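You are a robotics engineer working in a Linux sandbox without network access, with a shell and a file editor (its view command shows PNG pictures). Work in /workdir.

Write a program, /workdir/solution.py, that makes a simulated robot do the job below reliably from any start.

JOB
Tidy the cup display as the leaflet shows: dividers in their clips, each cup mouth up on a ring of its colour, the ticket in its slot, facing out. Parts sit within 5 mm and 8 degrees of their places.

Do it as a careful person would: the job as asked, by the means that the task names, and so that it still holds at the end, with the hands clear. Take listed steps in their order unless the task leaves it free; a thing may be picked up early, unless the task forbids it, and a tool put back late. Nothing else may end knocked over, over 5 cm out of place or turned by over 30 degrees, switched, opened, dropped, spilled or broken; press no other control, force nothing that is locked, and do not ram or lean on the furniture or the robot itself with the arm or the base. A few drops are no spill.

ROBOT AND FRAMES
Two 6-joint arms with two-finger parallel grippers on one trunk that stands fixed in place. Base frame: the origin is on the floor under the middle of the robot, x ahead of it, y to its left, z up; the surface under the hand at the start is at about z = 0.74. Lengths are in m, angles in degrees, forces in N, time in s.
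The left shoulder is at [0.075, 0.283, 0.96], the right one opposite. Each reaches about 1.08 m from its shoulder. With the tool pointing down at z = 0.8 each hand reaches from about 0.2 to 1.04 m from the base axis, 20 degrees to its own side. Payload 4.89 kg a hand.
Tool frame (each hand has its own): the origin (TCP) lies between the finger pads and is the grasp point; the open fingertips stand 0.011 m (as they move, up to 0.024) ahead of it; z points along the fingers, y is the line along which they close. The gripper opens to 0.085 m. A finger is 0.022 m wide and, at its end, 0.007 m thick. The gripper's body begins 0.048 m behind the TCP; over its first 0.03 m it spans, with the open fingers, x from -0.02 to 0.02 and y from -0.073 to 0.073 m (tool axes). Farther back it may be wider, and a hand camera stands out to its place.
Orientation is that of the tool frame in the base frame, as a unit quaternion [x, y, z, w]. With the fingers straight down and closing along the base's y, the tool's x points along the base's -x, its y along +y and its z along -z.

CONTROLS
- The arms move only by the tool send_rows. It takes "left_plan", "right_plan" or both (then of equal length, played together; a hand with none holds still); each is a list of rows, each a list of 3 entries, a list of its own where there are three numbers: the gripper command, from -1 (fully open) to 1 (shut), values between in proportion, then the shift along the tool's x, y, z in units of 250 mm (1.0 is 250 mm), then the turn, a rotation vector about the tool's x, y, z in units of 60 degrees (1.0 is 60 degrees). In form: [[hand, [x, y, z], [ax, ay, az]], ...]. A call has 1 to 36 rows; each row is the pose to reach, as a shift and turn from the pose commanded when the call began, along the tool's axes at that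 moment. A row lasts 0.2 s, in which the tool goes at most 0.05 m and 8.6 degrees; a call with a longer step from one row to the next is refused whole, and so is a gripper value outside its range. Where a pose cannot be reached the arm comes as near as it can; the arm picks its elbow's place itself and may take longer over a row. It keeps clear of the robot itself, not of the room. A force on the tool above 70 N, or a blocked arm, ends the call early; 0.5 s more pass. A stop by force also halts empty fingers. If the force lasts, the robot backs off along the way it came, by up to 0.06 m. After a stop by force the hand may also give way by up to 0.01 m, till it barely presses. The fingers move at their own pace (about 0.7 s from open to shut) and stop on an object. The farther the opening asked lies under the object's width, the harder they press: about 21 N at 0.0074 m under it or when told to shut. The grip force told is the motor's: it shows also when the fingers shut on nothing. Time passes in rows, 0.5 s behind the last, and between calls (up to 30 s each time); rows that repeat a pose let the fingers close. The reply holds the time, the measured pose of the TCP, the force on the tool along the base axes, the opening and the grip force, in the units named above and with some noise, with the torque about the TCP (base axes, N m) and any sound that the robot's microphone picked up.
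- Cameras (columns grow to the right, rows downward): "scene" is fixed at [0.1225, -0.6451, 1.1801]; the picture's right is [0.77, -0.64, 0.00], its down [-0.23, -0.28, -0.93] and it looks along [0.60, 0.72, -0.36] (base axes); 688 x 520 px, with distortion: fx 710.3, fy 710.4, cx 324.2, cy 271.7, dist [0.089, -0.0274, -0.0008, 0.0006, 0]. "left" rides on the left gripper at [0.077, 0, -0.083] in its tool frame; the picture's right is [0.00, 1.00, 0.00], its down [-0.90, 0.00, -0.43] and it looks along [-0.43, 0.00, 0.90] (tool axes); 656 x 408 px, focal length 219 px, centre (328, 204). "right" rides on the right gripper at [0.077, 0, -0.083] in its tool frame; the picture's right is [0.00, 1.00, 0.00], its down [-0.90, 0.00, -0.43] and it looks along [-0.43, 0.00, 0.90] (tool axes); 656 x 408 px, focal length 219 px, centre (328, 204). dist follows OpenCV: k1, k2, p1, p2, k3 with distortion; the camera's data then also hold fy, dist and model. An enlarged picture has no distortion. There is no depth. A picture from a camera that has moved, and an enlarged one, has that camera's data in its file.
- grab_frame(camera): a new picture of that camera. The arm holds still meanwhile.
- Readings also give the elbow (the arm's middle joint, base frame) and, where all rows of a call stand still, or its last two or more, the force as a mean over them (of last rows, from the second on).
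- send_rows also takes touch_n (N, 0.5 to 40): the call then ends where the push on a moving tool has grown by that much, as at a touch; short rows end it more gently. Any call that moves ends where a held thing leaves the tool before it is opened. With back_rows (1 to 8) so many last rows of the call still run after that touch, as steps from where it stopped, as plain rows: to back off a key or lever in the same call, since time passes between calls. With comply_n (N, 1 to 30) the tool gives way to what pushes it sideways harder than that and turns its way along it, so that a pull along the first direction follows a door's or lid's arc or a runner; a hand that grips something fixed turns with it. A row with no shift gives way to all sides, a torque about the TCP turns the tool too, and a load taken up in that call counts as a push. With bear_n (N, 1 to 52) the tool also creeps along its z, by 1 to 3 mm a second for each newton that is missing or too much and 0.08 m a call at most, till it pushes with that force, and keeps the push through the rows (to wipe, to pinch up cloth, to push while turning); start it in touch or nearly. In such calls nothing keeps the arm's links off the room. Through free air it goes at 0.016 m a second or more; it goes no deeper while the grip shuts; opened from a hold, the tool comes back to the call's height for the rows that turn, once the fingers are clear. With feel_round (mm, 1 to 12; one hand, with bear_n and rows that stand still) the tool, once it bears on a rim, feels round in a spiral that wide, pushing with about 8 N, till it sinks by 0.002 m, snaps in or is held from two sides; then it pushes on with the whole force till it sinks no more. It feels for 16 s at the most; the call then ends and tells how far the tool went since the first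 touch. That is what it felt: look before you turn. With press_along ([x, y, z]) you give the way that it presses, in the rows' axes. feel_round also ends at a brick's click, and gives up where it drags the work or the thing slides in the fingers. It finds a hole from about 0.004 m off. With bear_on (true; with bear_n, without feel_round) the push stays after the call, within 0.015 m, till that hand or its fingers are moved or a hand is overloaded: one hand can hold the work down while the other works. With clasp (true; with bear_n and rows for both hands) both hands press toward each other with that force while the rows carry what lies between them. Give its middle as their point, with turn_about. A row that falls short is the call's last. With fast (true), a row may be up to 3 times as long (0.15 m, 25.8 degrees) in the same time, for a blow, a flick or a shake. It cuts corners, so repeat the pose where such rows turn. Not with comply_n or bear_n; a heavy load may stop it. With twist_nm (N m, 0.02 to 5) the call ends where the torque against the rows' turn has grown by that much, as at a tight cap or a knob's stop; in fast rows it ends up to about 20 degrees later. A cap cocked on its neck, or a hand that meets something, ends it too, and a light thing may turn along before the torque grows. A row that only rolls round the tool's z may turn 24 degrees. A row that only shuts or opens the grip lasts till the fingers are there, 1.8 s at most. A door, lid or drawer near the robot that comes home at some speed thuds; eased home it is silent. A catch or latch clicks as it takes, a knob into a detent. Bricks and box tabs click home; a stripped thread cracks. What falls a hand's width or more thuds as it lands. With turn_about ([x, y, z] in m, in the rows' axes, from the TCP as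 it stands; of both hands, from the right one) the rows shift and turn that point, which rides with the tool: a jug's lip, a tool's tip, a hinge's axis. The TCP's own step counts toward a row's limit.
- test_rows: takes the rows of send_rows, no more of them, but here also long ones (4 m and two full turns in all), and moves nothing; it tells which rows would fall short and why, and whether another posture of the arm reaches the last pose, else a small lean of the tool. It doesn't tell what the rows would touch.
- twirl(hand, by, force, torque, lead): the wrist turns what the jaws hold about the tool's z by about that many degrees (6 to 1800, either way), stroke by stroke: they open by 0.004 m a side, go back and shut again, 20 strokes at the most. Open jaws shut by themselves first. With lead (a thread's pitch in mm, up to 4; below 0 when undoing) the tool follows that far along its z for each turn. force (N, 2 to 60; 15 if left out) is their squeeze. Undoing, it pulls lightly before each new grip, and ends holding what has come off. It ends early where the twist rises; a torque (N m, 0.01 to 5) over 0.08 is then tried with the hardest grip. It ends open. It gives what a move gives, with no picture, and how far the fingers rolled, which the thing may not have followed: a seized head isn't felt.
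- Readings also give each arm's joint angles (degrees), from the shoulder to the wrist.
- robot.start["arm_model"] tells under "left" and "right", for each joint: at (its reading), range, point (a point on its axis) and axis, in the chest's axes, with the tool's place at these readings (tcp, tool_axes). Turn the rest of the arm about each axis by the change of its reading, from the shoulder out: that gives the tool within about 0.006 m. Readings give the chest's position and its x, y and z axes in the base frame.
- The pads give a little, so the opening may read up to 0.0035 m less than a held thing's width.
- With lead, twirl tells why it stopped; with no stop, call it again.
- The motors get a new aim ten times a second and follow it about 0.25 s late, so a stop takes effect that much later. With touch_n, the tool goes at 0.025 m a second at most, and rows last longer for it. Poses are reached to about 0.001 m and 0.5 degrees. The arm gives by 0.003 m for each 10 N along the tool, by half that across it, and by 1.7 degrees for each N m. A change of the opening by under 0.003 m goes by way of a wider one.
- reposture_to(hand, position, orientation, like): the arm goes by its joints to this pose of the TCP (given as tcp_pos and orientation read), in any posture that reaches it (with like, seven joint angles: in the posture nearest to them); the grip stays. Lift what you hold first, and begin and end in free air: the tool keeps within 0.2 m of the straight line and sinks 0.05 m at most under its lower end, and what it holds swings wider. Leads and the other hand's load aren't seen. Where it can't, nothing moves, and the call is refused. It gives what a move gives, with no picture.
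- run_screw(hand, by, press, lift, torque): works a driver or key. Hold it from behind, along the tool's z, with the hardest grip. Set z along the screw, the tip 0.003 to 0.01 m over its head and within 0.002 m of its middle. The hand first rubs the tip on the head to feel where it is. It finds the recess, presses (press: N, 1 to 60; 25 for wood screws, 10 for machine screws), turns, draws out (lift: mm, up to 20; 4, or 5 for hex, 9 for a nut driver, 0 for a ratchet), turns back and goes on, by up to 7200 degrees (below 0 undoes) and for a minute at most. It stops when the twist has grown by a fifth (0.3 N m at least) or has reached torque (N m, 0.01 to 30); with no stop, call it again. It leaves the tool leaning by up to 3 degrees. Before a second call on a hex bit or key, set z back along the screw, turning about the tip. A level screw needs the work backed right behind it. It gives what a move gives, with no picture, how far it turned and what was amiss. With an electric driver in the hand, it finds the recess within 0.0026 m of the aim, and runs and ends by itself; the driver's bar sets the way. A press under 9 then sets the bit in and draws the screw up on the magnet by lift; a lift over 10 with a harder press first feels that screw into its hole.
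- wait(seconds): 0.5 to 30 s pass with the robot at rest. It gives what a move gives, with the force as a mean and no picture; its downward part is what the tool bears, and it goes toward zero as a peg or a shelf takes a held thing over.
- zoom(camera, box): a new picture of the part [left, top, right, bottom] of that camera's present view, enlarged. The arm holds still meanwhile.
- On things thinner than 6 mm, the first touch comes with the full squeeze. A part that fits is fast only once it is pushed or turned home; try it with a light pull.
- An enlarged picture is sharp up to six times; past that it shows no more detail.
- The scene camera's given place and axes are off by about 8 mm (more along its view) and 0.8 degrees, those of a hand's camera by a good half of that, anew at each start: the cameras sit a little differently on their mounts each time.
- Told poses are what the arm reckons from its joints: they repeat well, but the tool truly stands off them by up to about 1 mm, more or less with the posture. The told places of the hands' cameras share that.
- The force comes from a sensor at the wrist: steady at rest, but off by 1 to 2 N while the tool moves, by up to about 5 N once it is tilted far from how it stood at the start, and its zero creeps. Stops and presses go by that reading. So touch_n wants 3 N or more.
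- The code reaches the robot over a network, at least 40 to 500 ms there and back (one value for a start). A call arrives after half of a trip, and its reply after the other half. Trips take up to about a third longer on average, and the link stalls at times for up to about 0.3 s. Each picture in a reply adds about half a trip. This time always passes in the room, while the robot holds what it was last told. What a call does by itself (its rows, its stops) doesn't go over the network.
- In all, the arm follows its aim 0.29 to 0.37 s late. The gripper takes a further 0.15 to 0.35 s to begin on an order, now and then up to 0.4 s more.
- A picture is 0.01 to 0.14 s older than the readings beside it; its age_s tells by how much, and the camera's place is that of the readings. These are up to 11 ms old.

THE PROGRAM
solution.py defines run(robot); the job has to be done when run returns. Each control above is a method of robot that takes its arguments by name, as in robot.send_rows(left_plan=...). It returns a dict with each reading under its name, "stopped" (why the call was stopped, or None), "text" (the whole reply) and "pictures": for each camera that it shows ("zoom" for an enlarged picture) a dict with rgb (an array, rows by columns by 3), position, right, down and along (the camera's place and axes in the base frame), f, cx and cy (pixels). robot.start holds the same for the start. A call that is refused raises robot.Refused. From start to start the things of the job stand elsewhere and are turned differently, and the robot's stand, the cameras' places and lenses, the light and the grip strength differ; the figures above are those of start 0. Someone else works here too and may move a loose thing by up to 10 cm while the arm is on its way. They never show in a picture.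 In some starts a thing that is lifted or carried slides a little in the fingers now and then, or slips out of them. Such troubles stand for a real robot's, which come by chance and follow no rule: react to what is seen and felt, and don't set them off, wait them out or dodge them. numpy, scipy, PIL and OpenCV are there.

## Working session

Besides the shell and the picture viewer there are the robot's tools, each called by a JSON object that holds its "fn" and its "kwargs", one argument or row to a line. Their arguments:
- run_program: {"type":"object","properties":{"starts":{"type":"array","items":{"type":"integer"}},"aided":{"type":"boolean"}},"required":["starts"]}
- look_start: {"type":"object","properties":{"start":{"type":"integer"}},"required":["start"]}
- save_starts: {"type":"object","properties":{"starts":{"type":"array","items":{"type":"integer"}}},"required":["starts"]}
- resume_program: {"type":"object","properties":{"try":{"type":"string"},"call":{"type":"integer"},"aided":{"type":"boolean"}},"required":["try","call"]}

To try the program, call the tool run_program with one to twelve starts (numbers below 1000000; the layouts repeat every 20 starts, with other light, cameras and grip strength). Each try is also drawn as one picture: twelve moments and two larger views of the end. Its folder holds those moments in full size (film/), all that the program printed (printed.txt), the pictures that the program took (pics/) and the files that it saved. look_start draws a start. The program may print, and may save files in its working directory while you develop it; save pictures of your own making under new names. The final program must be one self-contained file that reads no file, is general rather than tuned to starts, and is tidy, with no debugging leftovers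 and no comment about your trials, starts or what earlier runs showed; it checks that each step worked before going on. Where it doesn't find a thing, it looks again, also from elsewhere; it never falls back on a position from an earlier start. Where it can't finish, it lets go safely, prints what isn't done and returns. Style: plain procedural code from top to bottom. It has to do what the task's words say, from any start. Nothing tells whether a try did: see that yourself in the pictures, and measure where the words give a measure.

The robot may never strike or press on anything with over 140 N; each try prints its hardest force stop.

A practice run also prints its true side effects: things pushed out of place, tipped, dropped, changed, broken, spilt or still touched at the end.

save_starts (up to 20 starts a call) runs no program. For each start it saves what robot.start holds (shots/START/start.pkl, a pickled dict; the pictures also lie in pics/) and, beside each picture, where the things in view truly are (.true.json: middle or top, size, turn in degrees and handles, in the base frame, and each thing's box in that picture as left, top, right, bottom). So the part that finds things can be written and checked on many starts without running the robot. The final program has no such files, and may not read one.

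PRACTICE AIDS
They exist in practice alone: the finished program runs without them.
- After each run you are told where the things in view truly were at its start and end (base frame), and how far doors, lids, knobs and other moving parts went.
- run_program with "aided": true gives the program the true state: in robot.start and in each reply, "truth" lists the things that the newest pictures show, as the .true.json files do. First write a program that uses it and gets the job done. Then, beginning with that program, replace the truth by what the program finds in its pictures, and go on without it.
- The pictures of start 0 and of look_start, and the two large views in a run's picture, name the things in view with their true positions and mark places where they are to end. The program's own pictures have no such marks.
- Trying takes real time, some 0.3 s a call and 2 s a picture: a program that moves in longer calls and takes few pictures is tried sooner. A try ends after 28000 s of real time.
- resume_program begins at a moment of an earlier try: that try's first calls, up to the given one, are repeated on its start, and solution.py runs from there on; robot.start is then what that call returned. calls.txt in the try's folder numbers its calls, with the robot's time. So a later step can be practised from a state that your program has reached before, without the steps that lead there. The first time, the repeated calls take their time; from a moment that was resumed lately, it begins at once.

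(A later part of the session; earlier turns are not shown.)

View /workdir/view/ends.png

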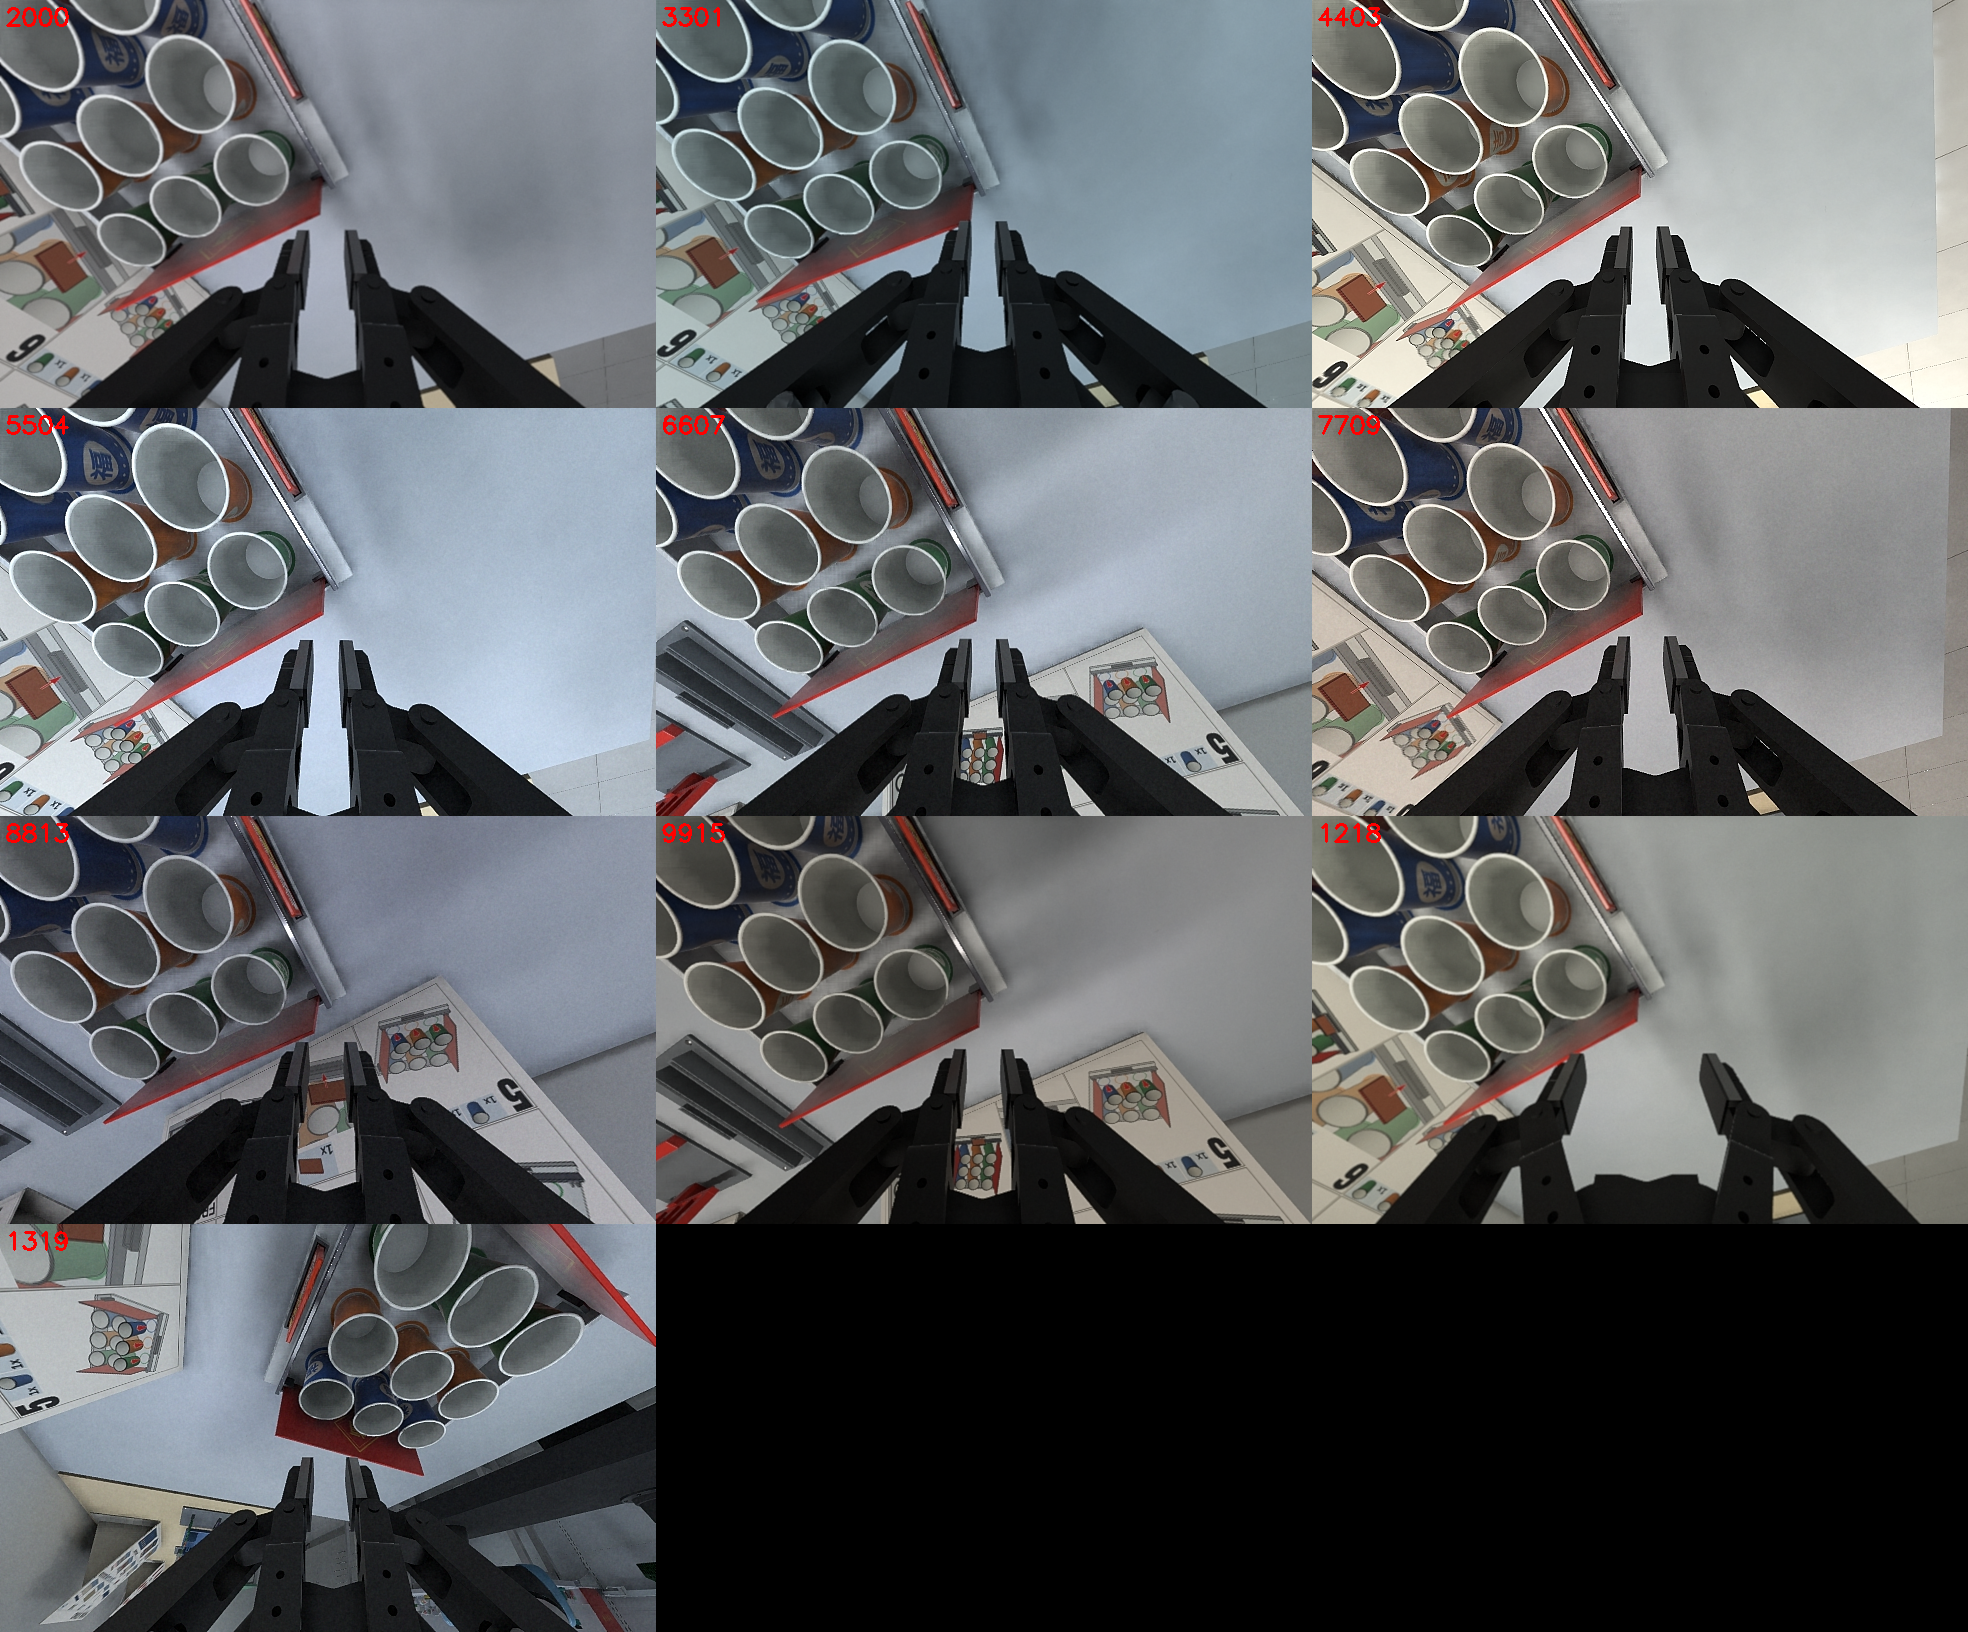

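```bash
cd /workdir; md5sum solution.py; ls; ls runs | tail -30; cat runs/051_start9915/printed.txt; ls runs/051_start9915 runs/051_start9915/pics | head -150
```

```text
8f0583540e9d82463ce52f461893267b  solution.py
__pycache__
dev
pics
runs
shots
solution.py
src
src_013
src_020
src_027
src_032
src_033
src_034
src_034b
src_043
src_045
src_050
src_051
start0
tools
view
037_start121
038_start121
039_start121
040_start121
041_start121
042_start123
043_start123
044_start121
045_start141
045_start143
045_start147
045_start152
046_start123
047_start123
048_start123
049_start123
050_start141
050_start152
050_start166
050_start174
051_start1218
051_start1319
051_start2000
051_start3301
051_start4403
051_start5504
051_start6607
051_start7709
051_start8813
051_start9915
The display is tidy.
runs/051_start9915:
calls.txt
film
film.png
pics
printed.txt
solution.py

runs/051_start9915/pics:
000_left.json
000_left.png
000_right.json
000_right.png
000_scene.json
000_scene.png
004_left.json
004_left.png
007_left.json
007_left.png
010_left.json
010_left.png
012_left.json
012_left.png
015_left.json
015_left.png
018_left.json
018_left.png
020_left.json
020_left.png
023_left.json
023_left.png
025_left.json
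025_left.png
028_left.json
028_left.png
033_right.json
033_right.png
036_right.json
036_right.png
039_right.json
039_right.png
041_right.json
041_right.png
044_right.json
044_right.png
047_right.json
047_right.png
049_right.json
049_right.png
052_right.json
052_right.png
054_right.json
054_right.png
057_right.json
057_right.png
061_left.json
061_left.png
064_left.json
064_left.png
066_left.json
066_left.png
069_left.json
069_left.png
071_left.json
071_left.png
075_right.json
075_right.png
078_right.json
078_right.png
080_right.json
080_right.png
082_right.json
082_right.png
085_right.json
085_right.png
088_right.json
088_right.png
097_right.json
097_right.png
098_left.json
098_left.png
100_right.json
100_right.png
101_left.json
101_left.png
108_right.json
108_right.png
109_left.json
109_left.png
113_right.json
113_right.png
122_right.json
122_right.png
123_left.json
123_left.png
126_right.json
126_right.png
127_left.json
127_left.png
133_right.json
133_right.png
134_left.json
134_left.png
138_left.json
138_left.png
146_left.json
146_left.png
151_left.json
151_left.png
153_left.json
153_left.png
161_left.json
161_left.png
167_left.json
167_left.png
169_left.json
169_left.png
177_left.json
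177_left.png
182_left.json
182_left.png
185_left.json
185_left.png
202_left.json
202_left.png
205_left.json
205_left.png
210_left.json
210_left.png
213_left.json
213_left.png
220_left.json
220_left.png
226_left.json
226_left.png
228_left.json
228_left.png
245_left.json
245_left.png
248_left.json
248_left.png
253_left.json
253_left.png
255_left.json
255_left.png
263_left.json
263_left.png
268_left.json
268_left.png
271_left.json
```

```bash
cd /workdir; wc -l src/*.py; cat src/p4_job.py | head -520
```

```text
  2106 src/all.py
   355 src/p1_core.py
   542 src/p2_vision.py
   457 src/p3_plan.py
   752 src/p4_job.py
  4212 total


# ---------------------------------------------------------------- taking stock

def name_of(thing):
    return f"{thing.colour} cup" if thing.kind == "cup" else thing.kind


def things_like(model):
    return [thing for thing in S.things if name_of(thing) == name_of(model)]


def cups_but(thing):
    return [other for other in all_but(thing) if other.kind == "cup"]


def hiding(thing):
    """What may stand between a camera and the thing."""
    return shelf_solids() + S.racks + [solid_of(other) for other in all_but(thing)]


def round_of_views(hand, poses):
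    park(OTHER[hand])
    views = []
    for pose in poses[roomy(hand, poses)]:
        travel(hand, pose)
        views.append(look(hand))
    return views


def shelf_views(hand):
    """Views of the shelf that differ much in where the camera is and how it is turned."""
    park(OTHER[hand])
    poses, sides = viewpoints(hand, S.shelf.pose[:3, 3], [0.29])
    spins = np.array([tool_values(pose)[5] for pose in poses])
    handy = (abs(spins) < 95) & (sides[:, 2] > 0.75)
    if handy.sum() < 5:
        raise Trouble(f"the {hand} hand can't get a view of the shelf")
    poses, spins = poses[handy], spins[handy]
    traits = np.c_[poses[:, :3, :3].reshape(-1, 9), 2 * sides[handy]]
    chosen = [sides[handy, 2].argmax()]
    while len(chosen) < 5:
        chosen.append(length(traits[:, None] - traits[chosen]).min(1).argmax())
    return round_of_views(hand, poses[sorted(chosen, key=lambda index: spins[index])])


def table_views(hand, again=False):
    """Views of the hand's side of the table; again takes them from other places."""
    x, y = S.shelf.pose[:2, 3]
    spots = [(-0.22, 0.1, 0.22, 0), (-0.2, 0.3, 0.22, 0), (0, 0.36, 0.22, 0), (0, 0.1, 0.22, 0), (0.18, 0.3, 0.33, 0)]
    if again:
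        spots = [(-0.3, 0.02, 0.25, 0), (-0.1, 0.03, 0.2, 0), (0.03, 0.2, 0.2, 60), (-0.15, 0.45, 0.28, 60),
                 (0.1, 0.45, 0.33, 0)]
    values = [[np.clip(x + ahead, 0.36, 0.83), y + aside * SIDE[hand], S.table + up, 0, 0, spin * SIDE[hand]]
              for ahead, aside, up, spin in spots]
    astray = S.chance.uniform(-1, 1, (len(spots), 6)) * [0.04, 0.06, 0, 12, 12, 45] * (again and S.setbacks > 1)
    return round_of_views(hand, tool_pose(values + astray))


def find_shelf():
    """Seeks the shelf in the first pictures, then from other places above the table."""
    views = [view_of(hand, S.robot.start["pictures"][hand]) for hand in SIDE]
    spots = [(x, y) for y in (0, 0.2, -0.2) for x in (0.66, 0.52, 0.78)]
    while True:
        found = [shelf for shelf in map(search_shelf, views) if shelf]
        if found:
            S.shelf = max(found, key=lambda shelf: shelf.likeness)
            face_shelf(views)
            return
        if not spots:
            raise Trouble("the shelf is nowhere to be seen")
        x, y = spots.pop(0)
        views = round_of_views("left" if y >= 0 else "right", tool_pose([[x, y, S.table + 0.32, 0, 0, 0]]))


def follow_shelf(views):
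    """Keeps the shelf's pose up to date by the rings that show. False if they are not near where they were."""
    fits = [fit(S.shelf, views, [0.01, 0.01, 0, 0, 0, 2], hiding(None), margins)
            for margins in ((0.004, 0.002), (0.012, 0.007, 0.004, 0.002))]
    shelf = max(fits, key=lambda shelf: shelf.seen)
    change = length(carried(shelf.pose, RINGS) - carried(S.shelf.pose, RINGS)).max()
    if change > 0.0015 and (shelf.seen - 0.65) * shelf.expected > 10:
        if S.holding and S.holding.final:
            S.holding.goal = shelf.pose @ inverse(S.shelf.pose) @ S.holding.goal
        S.shelf = shelf
        return True
    return fits[0].expected < 60 or fits[0].seen > 0.45


def refit(thing, views):
    """The thing as the views show it near where it was, or None."""
    if thing.kind == "cup":
        found = settle_cup(thing, views, hiding(thing))
    elif tilt(thing.pose) > 8:
        found = settle_plate(thing, views, hiding(thing))
    else:
        found = fit_plate(thing, views, hiding(thing), [0.005, 0.005, 0.001, 5, 0.5, 2])
    return found if found.seen > 0.5 else None


def add_plates(kind, views):
    """Seeks the plates that are missing: in the rack, and once the work area is marked off also anywhere in it."""
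    wanted = PLATE_COUNT[kind] - sum(thing.kind == kind for thing in S.things)
    for plate in search_rack(kind, views, hiding(None)) if wanted else []:
        new = all(length(plate.pose[:2, 3] - thing.pose[:2, 3]) > 0.02 for thing in S.things)
        on_table = floor_under([plate.pose[:3, 3]])[0] == S.table
        if wanted and new and on_table and plate.seen > (0.75 if S.area else 0.55):
            wanted -= 1
            S.things.append(plate)
            S.racks += rack_under(plate)
    for _ in range(wanted if S.area else 0):
        S.things += filter(None, [search_fallen(kind, views, S.things)])


def nested_cup(colour, views):
    """A cup of this colour that sits in a known one, or that holds one a little above its floor. None if none does."""
    for cup in cups_but(None):
        rise = cup.pose[2, 3] - CUP_HALF - floor_under([cup.pose[:3, 3]])[0]
        held_up = abs(rise - CUP_NESTED) < 0.007
        pose = shift(cup.pose[:3, 3] + (-rise if held_up else CUP_NESTED) * UP)
        if tilt(cup.pose) < 8 and all(length((other.pose - pose)[:3, 3]) > 0.01 for other in cups_but(cup)):
            guesses = [SimpleNamespace(kind="cup", colour=name, pose=pose) for name in CUP_COLOURS]
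            best = max((fit(guess, views, [0.001, 0.001, 0, 0, 0, 0], hiding(cup), [0.003]) for guess in guesses),
                       key=lambda found: found.seen)
            if best.colour == colour and (held_up or best.seen > 0.6):
                return best
    return None


def add_cups(colour, views):
    while sum(name_of(thing) == colour + " cup" for thing in S.things) < S.ring_colours.count(colour):
        cup = nested_cup(colour, views) or search_cup(colour, views, S.things)
        if not cup:
            return
        S.things.append(cup)


def take_stock(views):
    """Brings the list of things up to date. Returns whether all of them were found."""
    if not follow_shelf(views):
        found = [shelf for shelf in map(search_shelf, views) if shelf]
        if found:
            S.shelf = fit(max(found, key=lambda shelf: shelf.likeness), views, [0.01, 0.01, 0, 0, 0, 3])
            face_shelf(views)
    refits = [(thing, refit(thing, views)) for thing in S.things]
    S.things = [thing for thing, found in refits if found]
    for thing, found in refits:
        if found:
            thing.pose = found.pose
    for kind in PLATE_COUNT:
        add_plates(kind, views)
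    for colour in 2 * CUP_COLOURS:
        add_cups(colour, views)
    return len(S.things) == PART_COUNT


def leaning_wall(foot, left, right):
    return solid_box(foot, [-0.002, right, 0], [0.3, left, LEAFLET_LENGTH])


def mark_off():
    """Bounds the work by the leaflet and by where parts have been; what lies to either side is to be passed over."""
    S.spots += [thing.pose[:3, 3] for thing in S.things] + list(carried(S.shelf.pose, 2 * RINGS))
    low, high = np.min(S.spots, axis=0) - 0.07, np.max(S.spots, axis=0) + 0.07
    x, y = S.leaflet[:2, 3]
    S.area = [(max(low[0] - 0.05, 0.33), x), (low[1] + 0.15, high[1] - 0.05)]
    S.fixed = [leaning_wall(S.leaflet, LEAFLET_WIDTH / 2 + 0.008, -LEAFLET_WIDTH / 2 - 0.008),
               leaning_wall(S.leaflet, 2, high[1] + 0.04 - y), leaning_wall(S.leaflet, low[1] - y, -2),
               solid_box(np.eye(4), [0.4, high[1] + 0.04, 0], [2, 2, S.table + 0.13]),
               solid_box(np.eye(4), [0.4, -2, 0], [2, low[1], S.table + 0.13])]


def look_round(views=()):
    """Takes stock, and where something is missing looks again from elsewhere."""
    views = list(views) or [view for hand in SIDE for view in table_views(hand)]
    if not take_stock(views):
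        take_stock(views + [view for hand in SIDE for view in table_views(hand, again=True)])
    mark_off()


def get_to_know():
    """Finds the shelf, sets the cameras true by it, and finds the leaflet and the parts."""
    S.fixed = [solid_box(np.eye(4), [0.2, -2, 0], [2, 2, S.table + 0.11])]
    find_shelf()
    S.fixed.append(leaning_wall(shift([S.shelf.pose[0, 3] + 0.13, 0, S.table]) @ about("y", 20), 2, -2))
    close, wide = [], []
    for hand in SIDE:
        close += shelf_views(hand)
        wide += table_views(hand)
    if calibrate(close) > 0.8:
        raise Trouble("the pictures of the shelf don't agree")
    face_shelf(close)
    S.ring_colours = ring_colours(close)
    S.leaflet = find_leaflet(close + wide)
    look_round(close + wide)


# ---------------------------------------------------------------- where things belong

def places():
    """The places on the shelf in the leaflet's order, step by step."""
    rise = PLATE_HALF["divider"][2]
    clips = [SimpleNamespace(kind="divider", spot=shift([0, y, rise])) for y in (CLIP_Y, -CLIP_Y)]
    rings = [SimpleNamespace(kind="cup", colour=colour, spot=shift(ring + CUP_HALF * UP))
             for ring, colour in zip(RINGS, S.ring_colours)]
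    slot = SimpleNamespace(kind="ticket", spot=shift([SLOT_X, 0, PLATE_HALF["ticket"][2]]) @ about("z", 90))
    return [clips, rings[:3], rings[3:6], rings[6:], [slot]]


def sits(thing, place):
    """Whether the thing is at the place, with room for what the cameras can't tell."""
    if name_of(thing) != name_of(place):
        return False
    off = inverse(S.shelf.pose @ place.spot) @ thing.pose
    if thing.kind == "cup":
        return length(off[:3, 3]) < 0.004 and tilt(off) < 5
    facing = abs(off[1, 1]) if thing.kind == "divider" else off[1, 1]
    close = (abs(off[:3, 3]) < [0.0035, 0.005, 0.003]).all()
    return close and abs(off[2, 0]) < 0.05 and facing > np.cos(np.radians(7.5))


def open_places():
    """For each step, the places that are still to be filled."""
    return [[place for place in step if not any(sits(thing, place) for thing in S.things)] for step in places()]


def seated(thing):
    return any(sits(thing, place) for step in places() for place in step)


def strays_on_shelf():
    return [cup for cup in cups_but(None) if floor_under(cup.pose[None, :3, 3])[0] > S.table and not seated(cup)]


def in_the_way(place):
    """The stray cups that take up room that the place needs."""
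    balls = placed(S.shelf.pose @ place.spot, thing_balls(place))
    return [cup for cup in cups_but(None) if clearance(balls, [solid_of(cup)]) < 0.001 and not seated(cup)]


def spare_things(place):
    """The things that could fill the place; one that is nearly there already goes before all others."""
    spare = [thing for thing in things_like(place) if not seated(thing)]
    goal = (S.shelf.pose @ place.spot)[:3, 3]
    return [thing for thing in spare if length(thing.pose[:3, 3] - goal) < 0.03] or spare


# ---------------------------------------------------------------- picking and placing

def check_scene(view, left_out):
    """Raises Trouble if a cup that should show in the view is not there."""
    for cup in cups_but(left_out):
        if length(cup.pose[:3, 3] - camera(view)[:3, 3]) < 0.3:
            found = fit(cup, [view], np.zeros(6), hiding(cup), margins=(0.003,))
            if found.expected > 34 and found.seen < 0.2:
                raise Trouble(f"one {name_of(cup)} is not where it was")


def lose(thing, how):
    """Strikes the thing off the list, so that it is sought anew."""
    S.things = all_but(thing)
    if S.holding and S.holding.thing is thing:
        S.holding = None
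    return Trouble(f"the {name_of(thing)} {how}")


def gripping(plan):
    """Whether the fingers stand apart as on something thin, or press as on a cup's body."""
    if not plan.grip.span:
        return 0.0008 < opening(plan.hand) - plan.grip.shut < 0.012
    forces = []
    for _ in range(3):
        S.reading = S.robot.wait(seconds=0.5)
        forces.append(squeeze(plan.hand))
    return np.mean(forces) > 0.45


def see_held_cup(plan):
    """Makes sure by sight or else by feel that the cup is in the fingers, and notes if it has slid down in them."""
    cup, view = plan.thing, look(plan.hand)
    found = fit(cup, [view], [0.002, 0.0005, 0.002, 0.5, 4, 0], hiding(cup), frame=tool(plan.hand))
    if found.seen < 0.45 and not gripping(plan):
        raise lose(cup, "has left the fingers")
    sag = cup.pose[2, 3] - found.pose[2, 3]
    if found.seen > 0.45 and sag > 0.002 and not plan.grip.span:
        cup.pose = raised(cup.pose, -sag)
        plan.hold = inverse(cup.pose) @ tool(plan.hand)
    return view


def close_on(plan):
    """Shuts the fingers. A cup's body would be crushed, so there they close by steps and stop at the first touch."""
    for width in plan.grip.span + np.arange(0.0035, -0.004, -0.001) if plan.grip.span else [0]:
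        set_fingers(plan.hand, width)
        if gripping(plan):
            return
    raise Trouble(f"the fingers found no {name_of(plan.thing)}")


def between_pads(hold):
    """The hold on a plate, with the plate brought flat into the plane between the pads."""
    flip = about("z", 0 if hold[1, 1] > 0 else 180)
    hold = flip @ hold
    lean = np.degrees(np.arctan2(-hold[0, 2], -hold[2, 2]))
    return flip @ shift(hold[:3, 3] * [1, 0, 1]) @ about("y", lean) @ TOOL_DOWN


def bear(plan, path, step):
    """Moves with the load. Returns False if the move ended at a loss of touch though the load is still there."""
    stopped = follow(plan.hand, path, step)
    if stopped and "left the tool" not in stopped:
        raise Trouble(f"a move with the {name_of(plan.thing)} ended early ({stopped})")
    plan.thing.pose = tool(plan.hand) @ inverse(plan.hold)
    if not plan.grip.span and not gripping(plan):
        raise lose(plan.thing, "has left the fingers")
    if plan.grip.span and stopped:
        see_held_cup(plan)
    return not stopped


def shed(plan, under):
    """A cup that the held one sat in may stick to it. It works loose if it is left to hang for a while."""
    lifted = SimpleNamespace(**vars(under) | {"pose": plan.thing.pose @ inverse(plan.origin) @ under.pose})
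    for _ in range(20):
        S.reading = S.robot.wait(seconds=10)
        view = look(plan.hand)
        stays, hangs = (fit(cup, [view], [play, play, 0, 0, 0, 0], margins=(0.005, 0.0025))
                        for cup, play in ((under, 0.002), (lifted, 0.001)))
        if hangs.seen < stays.seen + 0.06:
            under.pose, plan.origin = stays.pose, None
            return
    raise Trouble(f"the {name_of(under)} sticks to the {name_of(plan.thing)}")


def take(plan):
    """Goes to the thing, looks at it once more, grips it and lifts it a little."""
    thing, hand = plan.thing, plan.hand
    park(OTHER[hand])
    S.width[hand] = plan.grip.open
    travel(hand, raised(thing.pose @ plan.hold, 0.06))
    view = look(hand)
    if thing.kind == "cup":
        found = fit_cup(thing, [view], hiding(thing))
    else:
        found = fit(thing, [view], [0, 0.004, 0, 0, 0, 1], hiding(thing), margins=(0.005, 0.0025), frame=thing.pose)
    if found.expected < 20:
        found = thing
    elif found.seen < 0.45 or length(found.pose[:3, 3] - thing.pose[:3, 3]) > 0.005:
        raise lose(thing, "is not where it was")
    check_scene(view, thing)
    thing.pose = plan.origin = found.pose
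    pick = thing.pose @ plan.hold
    move(hand, raised(pick, 0.05))
    move(hand, pick, touch_n=6)
    close_on(plan)
    plan.hold = inverse(thing.pose) @ tool(hand)
    if thing.kind != "cup":
        plan.hold = between_pads(plan.hold)
    S.holding = plan
    if bear(plan, [raised(tool(hand), 0.02)], 0.01) and plan.grip.span:
        see_held_cup(plan)
    foot = (plan.origin @ shift(-CUP_HALF * UP))[:3, 3]
    holders = [cup for cup in cups_but(thing) if tilt(cup.pose) < 20 and distance_to(solid_of(cup), foot) < -0.003]
    if thing.kind == "cup" and holders:
        shed(plan, holders[0])


def carry(plan):
    """Brings what is held to a little above its goal."""
    for _ in range(6):
        load = placed(inverse(plan.hold), thing_balls(plan.thing))
        path = free_route(plan.hand, raised(plan.goal @ plan.hold, 0.02), load, plan.thing)
        if bear(plan, path[:1], 0.025) and bear(plan, [*path[1:], path[-1]], 0.03):
            return
    raise Trouble(f"the fingers keep losing touch with the {name_of(plan.thing)}")


def let_go(plan):
    """Opens the fingers, draws the hand up and looks at what it left."""
    thing, hand = plan.thing, plan.hand
    thing.pose = tool(hand) @ inverse(plan.hold)
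    S.holding = None
    set_fingers(hand, plan.grip.open)
    move(hand, raised(tool(hand), 0.06), step=0.015)
    return look(hand)


def set_down_cup(plan):
    cup, hand, put = plan.thing, plan.hand, plan.goal @ plan.hold
    for _ in range(4):
        if bear(plan, [raised(put, 0.02)], 0.015):
            break
    for _ in range(3):
        if "left the tool" not in (follow(hand, [raised(put, -0.0003)], touch_n=6) or ""):
            break
    view = let_go(plan)
    cup.pose = plan.goal
    found = fit_cup(cup, [view], hiding(cup))
    if found.seen < 0.45:
        raise lose(cup, "did not stay as it was set down")
    cup.pose = found.pose


def move_cup(plan):
    take(plan)
    carry(plan)
    view = see_held_cup(plan)
    if plan.final and not follow_shelf([view]):
        raise Trouble("the shelf is not where it was")
    check_scene(view, plan.thing)
    set_down_cup(plan)


def place_cup(plan):
    """Moves a cup as planned. One that comes to stand a little off its ring is set once more."""
    move_cup(plan)
    if plan.final and length(plan.thing.pose[:3, 3] - plan.goal[:3, 3]) > 0.0025:
        plan = best_transfer(plan.thing, rim_grips(), spun(plan.goal, 10))
        if plan:
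            move_cup(plan)


def make_room(thing, planner):
    """Sets cups aside, the nearest first, till the planner has a plan for the thing. Returns that plan."""
    for _ in range(6):
        plan = planner(thing)
        if plan:
            return plan
        cups = [(distance_to(solid_of(thing), cup.pose[:3, 3]), cup) for cup in cups_but(thing)]
        moves = (plan_aside(cup, SIDE, cup.pose) for gap, cup in sorted(cups, key=lambda pair: pair[0]) if gap < 0.09)
        aside = next(filter(None, moves), None)
        if not aside:
            break
        move_cup(aside)
        if thing.kind != "cup":
            study(thing)
    raise Trouble(f"no way was found to pick up the {name_of(thing)}")


def see_held_plate(plan, watching):
    """Finds how the plate lies in the fingers by now, also with the other hand's camera if that is watching."""
    plate, hand = plan.thing, plan.hand
    views = [look(hand)] + ([look(OTHER[hand])] if watching else [])
    plate.pose = tool(hand) @ inverse(plan.hold)
    found = fit(plate, views, [0.004, 0, 0.006, 0, 4, 0], hiding(plate), SLIDE_MARGINS, tool(hand))
    if found.seen > 0.6 and watching:
        plate.pose, plan.hold = found.pose, inverse(found.pose) @ tool(hand)
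    if plan.final and not follow_shelf(views):
        raise Trouble("the shelf is not where it was")


def set_in_plate(plan):
    """Lowers a divider or the ticket in from above while the other hand watches.

    A divider barely fits between the shelf's walls, so it goes in short of the back wall and then down along it.
    """
    plate, hand, helper = plan.thing, plan.hand, OTHER[plan.hand]
    sides = [0.75 * side * plate.pose[:3, 1] + 0.66 * UP for side in ((1,) if plate.kind == "ticket" else (1, -1))]
    watching = aim_camera(helper, plate.pose[:3, 3], sides)
    lip = 0.046 if plate.kind == "divider" else SLOT_DEPTH + 0.012
    walled, aside = plate.kind == "divider" and plan.final, 0.0
    for along in (0, 0, 0.0012, -0.0012, 0.0024, -0.0024, 0.0036, -0.0036):
        for _ in range(3):
            see_held_plate(plan, watching)
            lengthwise = S.shelf.pose[:3, 0] if walled else plan.goal[:3, 0]
            put = shift((along + 0.001 * walled) * lengthwise + aside * plan.goal[:3, 1]) @ plan.goal @ plan.hold
            entry = shift(lip * UP - 0.004 * walled * lengthwise) @ put
            off = inverse(entry) @ tool(hand)
            bear(plan, [raised(entry, max(tool(hand)[2, 3] - entry[2, 3], 0)), entry], 0.015)
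            if length(off[:3, 3]) < 0.003:
                break
        if walled:
            bear(plan, 2 * [raised(entry, 0.034 - lip)] + 2 * [raised(put, 0.034)], 0.003)
        calm = wrist_force(hand)
        follow(hand, [raised(put, -0.003)], touch_n=7)
        if tool(hand)[2, 3] - put[2, 3] < 0.0055:
            break
        aside += np.clip((wrist_force(hand) - calm) @ plan.goal[:3, 1] * 0.0002, -0.0008, 0.0008)
        bear(plan, [raised(put, lip)], 0.015)
    else:
        raise Trouble(f"the {plate.kind} does not go in")
    view = let_go(plan)
    found = refit(plate, [view, look(helper)])
    if not found:
        raise lose(plate, "did not stay in")
    plate.pose = found.pose


# ---------------------------------------------------------------- picking up a fallen plate

def study(plate):
    """Looks at a plate from two sides, for how it lies and which way round it is. A poor fit is sought anew."""
    hand = "left" if plate.pose[1, 3] > 0 else "right"
    park(OTHER[hand])
    across = max(plate.pose[:3, 1:3].T * [1, 1, 0], key=length)
    views = [look_at(hand, plate.pose[:3, 3], [0.6 * side * across + 0.8 * UP], 0.22) for side in (1, -1)]
    found = refit(plate, views)
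    if not found or found.seen < 0.9:
        views.append(look_at(hand, plate.pose[:3, 3], [UP], 0.22))
        fits = [refit(plate, views), search_fallen(plate.kind, views, all_but(plate), plate.pose[:3, 3])]
        found = max(filter(None, fits), key=lambda found: found.seen, default=None)
    if not found:
        raise lose(plate, "is not where it was")
    plate.pose, plate.read = found.pose, found.read
    read_print(plate, views, hiding(plate))


def reach_in(plan, back, held):
    """Looks at the plate from a way back, then goes to it along the fingers' line. The other hand may hold it."""
    plate, hand = plan.thing, plan.hand
    S.width[hand] = plan.grip.open
    travel(hand, plate.pose @ plan.hold @ shift(-back * UP))
    views = [look(hand), look(OTHER[hand])] if held else [look(hand)]
    found = fit_plate(plate, views, hiding(plate), [0.002, 0.002, 0.002, 3, 1, 1] if held else np.zeros(6))
    if found.seen < 0.45:
        raise Trouble(f"the {plate.kind} is not where it was")
    plate.pose = found.pose
    move(hand, plate.pose @ plan.hold @ shift(-0.025 * UP), step=0.02)
    follow(hand, [plate.pose @ plan.hold], touch_n=5)
    if length((inverse(plate.pose @ plan.hold) @ tool(hand))[:3, 3]) > 0.005:
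```

```bash
cd /workdir; sed -n 520,760p src/p4_job.py
```

```text
    if length((inverse(plate.pose @ plan.hold) @ tool(hand))[:3, 3]) > 0.005:
        raise Trouble(f"the fingers don't get at the {plate.kind}")


def back_off(plan):
    set_fingers(plan.hand, plan.grip.open)
    goal = tool(plan.hand) @ BACK
    follow(plan.hand, [tool(plan.hand) @ shift(-0.03 * UP)], step=0.01)
    move(plan.hand, goal, step=0.02)
    park(plan.hand)


def prop_up(plan, angle):
    """Tips the divider up by the angle. It lags behind the hand, which therefore swings a little farther."""
    plate, hand = plan.thing, plan.hand
    reach_in(plan, 0.06, False)
    send(hand, [tool(hand)] * 5, bear_n=14)
    set_fingers(hand, plan.grip.open - 0.011)
    start, swings = tool(hand), plate.pose @ swung(plan.grip, np.linspace(0, angle + 2, 13)[1:])
    send(hand, swings @ inverse(plate.pose) @ start, bear_n=12)
    if length(rotation_of(inverse(start) @ tool(hand))) < angle - 2:
        raise Trouble("the divider does not tip up")
    plate.pose = plate.pose @ swung(plan.grip, angle)


def pick_up(plan):
    """Takes a plate as it lies, swings its edge up till it is flat between the pads, and lifts it clear."""
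    plate, hand, grip, prop = plan.thing, plan.hand, plan.grip, plan.prop
    park(OTHER[hand])
    if prop:
        park(hand)
        prop_up(prop, plan.prop_angle)
    reach_in(plan, 0.06, bool(prop))
    set_fingers(hand, grip.shut)
    if prop:
        back_off(prop)
    spot = inverse(plate.pose) @ tool(hand)[:, 3]
    swings = plate.pose @ swung(grip, np.linspace(0, grip.slant, 8)[1:])
    arc = shift((swings @ spot - tool(hand)[:, 3])[:, :3]) @ tool(hand)
    plan.hold, plan.goal, S.holding = grip.hold, plate.pose, plan
    for pose in [*arc, raised(arc[-1], 0.06)]:
        follow(hand, [pose], step=0.012)
    bear(plan, [tool(hand)], 0.012)


def hold_out(plan, poses):
    """Carries the plate to the first of the poses that there is a way to, and tells which that was."""
    load = placed(inverse(plan.hold), thing_balls(plan.thing))
    for index, pose in enumerate(poses[:12]):
        if best_route(plan.hand, raised(pose @ plan.hold, 0.02), load, plan.thing) is not None:
            plan.goal = pose
            carry(plan)
            return index
    raise Trouble(f"the {plan.thing.kind} can't be held out")


def study_held(plan):
    """Shows the plate to the other hand's camera, for how it is held and which way round it is."""
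    plate, hand, helper = plan.thing, plan.hand, OTHER[plan.hand]
    for side in np.array([1, -1]) * (1 if plan.hold[1, 2] > -0.1 else -1):
        park(helper)
        poses, costs = held_out(plan)
        hold_out(plan, poses[np.argsort(costs - 8 * side * poses[:, :3, 1] @ [0, -SIDE[hand], 0.4])])
        if not aim_camera(helper, plate.pose[:3, 3], [side * plate.pose[:3, 1]], 0.22):
            continue
        views = [look(hand), look(helper, plate)]
        guesses = [SimpleNamespace(kind=plate.kind, pose=pose)
                   for pose in tool(hand) @ about("y", [0, -8, 8, -16, 16]) @ inverse(plan.hold)]
        fits = [fit(guess, views, [0.004, 0.001, 0.006, 2, 5, 2], (), SLIDE_MARGINS, tool(hand)) for guess in guesses]
        found = max(fits, key=lambda found: found.seen)
        if found.seen > 0.5:
            plate.pose = found.pose
            if not plate.read:
                read_print(plate, views, [])
            plan.hold = inverse(plate.pose) @ tool(hand)
            if plate.read:
                return park(helper)
    raise Trouble(f"the {plate.kind}'s print can't be made out")


def hand_over(plan, goals):
    """Passes the plate to the other hand, which takes it by its top. Returns that hand's plan."""
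    options = plan_handover(plan, goals)
    taking = options[hold_out(plan, [pose for _, pose in options])][0]
    reach_in(taking, 0.14, True)
    close_on(taking)
    taking.hold = between_pads(inverse(plan.thing.pose) @ tool(taking.hand))
    S.holding = taking
    back_off(plan)
    return taking


def recover(plate, goals):
    """Picks up a plate and passes it from hand to hand till it is held fit for one of the goals. Returns that plan."""
    plan = make_room(plate, plan_pickup)
    pick_up(plan)
    study_held(plan)
    for _ in range(4):
        if ease_of_hold(plan, goals) > -np.inf:
            plan.final = True
            return plan
        plan = hand_over(plan, goals)
    raise Trouble(f"no hold on the {plate.kind} suits its place")


# ---------------------------------------------------------------- the job

def place_plate(plates, goal):
    """Puts one of the plates at the goal: the handiest of those that stand upright, else a fallen one."""
    kind = plates[0].kind
    goals = goal @ about("z", [0] if kind == "ticket" else [0, 180])
    for plate in plates:
        if not plate.read or tilt(plate.pose) > 3:
            study(plate)
    fallen = [plate for plate in plates if not plate.read or tilt(plate.pose) > 12]
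    plans = [] if fallen else [best_transfer(plate, plate_grips(kind), goals) for plate in plates]
    if any(plans):
        plan = max(filter(None, plans), key=lambda plan: plan.score)
        take(plan)
    else:
        plan = recover((fallen or plates)[0], goals)
    carry(plan)
    set_in_plate(plan)


def free_cup(cup, step):
    """Moves a cup that may be hemmed in: toward a free ring of the step if it has its colour, else out of the way."""
    goals = [S.shelf.pose @ place.spot for place in step
             if name_of(place) == name_of(cup) and all(other is cup for other in in_the_way(place))]
    goal = min(goals, key=lambda goal: length((goal - cup.pose)[:3, 3]), default=None)
    place_cup(make_room(cup, lambda cup: plan_cup(cup, goal) if goals else plan_aside(cup, SIDE, cup.pose)))


def fill_one(steps):
    """Makes the next move toward filling a place of the first of the steps. Stray cups are cleared away first."""
    strays = strays_on_shelf() + [cup for step in steps for place in step for cup in in_the_way(place)]
    if strays:
        return free_cup(max(strays, key=lambda cup: cup.pose[2, 3]), steps[0])
    for place in steps[0]:
        goal, spare = S.shelf.pose @ place.spot, spare_things(place)
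        if spare and place.kind != "cup":
            return place_plate(spare, goal)
        plans = [plan_cup(cup, goal) for cup in spare if cup.pose[2, 2] > 0.95]
        plans = plans if any(plans) else [plan_cup(cup, goal) for cup in spare]
        if any(plans):
            return place_cup(max(filter(None, plans), key=lambda plan: plan.score))
    spare = [cup for place in steps[0] for cup in spare_things(place)]
    if not spare:
        raise Trouble(f"one {name_of(steps[0][0])} is nowhere to be seen")
    return free_cup(spare[S.setbacks % len(spare)], steps[0])


def get_clear():
    """Puts what is still held back where it came from, or else down on a free spot, and takes both hands away."""
    plan = S.holding
    if plan and gap_between_arms(plan.hand, tool(plan.hand), tool(OTHER[plan.hand])) < 0.02:
        set_fingers(OTHER[plan.hand], min(OPEN, opening(OTHER[plan.hand]) + 0.012))
        follow(OTHER[plan.hand], [tool(OTHER[plan.hand]) @ BACK], step=0.02)
    try:
        if plan and plan.origin is not None:
            plan.goal, plan.final = plan.origin, False
            carry(plan)
            (set_down_cup if plan.thing.kind == "cup" else set_in_plate)(plan)
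        elif plan:
            pose = plan.thing.pose
            spots = free_spots(plan.thing, [plan.hand], pose)[0]
            hold_out(plan, raised(spots, S.table + 0.15) @ shift(-pose[:3, 3]) @ pose)
    except Trouble as trouble:
        print(f"It can't be put back: {trouble}.")
    if S.holding:
        follow(plan.hand, [raised(tool(plan.hand), S.table - tool(plan.hand)[2, 3])], touch_n=5)
        set_fingers(plan.hand, plan.grip.open)
    S.holding = None
    for hand in SIDE:
        if tool(hand)[2, 3] < S.table + 0.2:
            set_fingers(hand, max(S.width[hand], min(OPEN, opening(hand) + 0.012)))
            follow(hand, [raised(tool(hand), S.table + 0.2 - tool(hand)[2, 3])], step=0.02)
    park_both()


def inspect_shelf():
    """Looks the finished shelf over."""
    hand = "left" if S.shelf.pose[1, 3] > 0 else "right"
    park(OTHER[hand])
    sides = [UP] + [S.shelf.pose[:3, :3] @ side for side in ([-0.6, 0.3, 0.8], [-0.6, -0.3, 0.8])]
    views = [look_at(hand, S.shelf.pose[:3, 3] + 0.04 * UP, [side]) for side in sides]
    if not take_stock(views):
        look_round()


def tidy():
    get_to_know()
    for _ in range(70):
        try:
            if not any(open_places()):
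                inspect_shelf()
            steps = [step for step in open_places() if step]
            if not steps:
                return
            fill_one(steps)
            S.setbacks = 0
            if len(S.things) < PART_COUNT:
                look_round()
        except Trouble as trouble:
            S.setbacks += 1
            if S.setbacks > 5:
                raise
            print(f"Looking round again: {trouble}.")
            get_clear()
            look_round()


def begin(robot):
    S.robot, S.reading = robot, robot.start
    S.width = {hand: OPEN for hand in SIDE}
    S.mount = {hand: np.eye(4) for hand in SIDE}
    S.white, S.table, S.shelf, S.ring_colours, S.holding = {}, 0.74, None, [], None
    S.things, S.fixed, S.racks, S.spots, S.area = [], [], [], [], []
    S.setbacks, S.chance = 0, np.random.default_rng(0)


def run(robot):
    begin(robot)
    try:
        tidy()
    except (Trouble, robot.Refused) as trouble:
        print(f"Giving up: {trouble}.")
    try:
        get_clear()
    except (Trouble, robot.Refused) as trouble:
        print(f"The hands stay where they are: {trouble}.")
    left = [name_of(place) for step in open_places() for place in step]
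    print("Not done: " + ", ".join(left) if left else "The display is tidy.")
```

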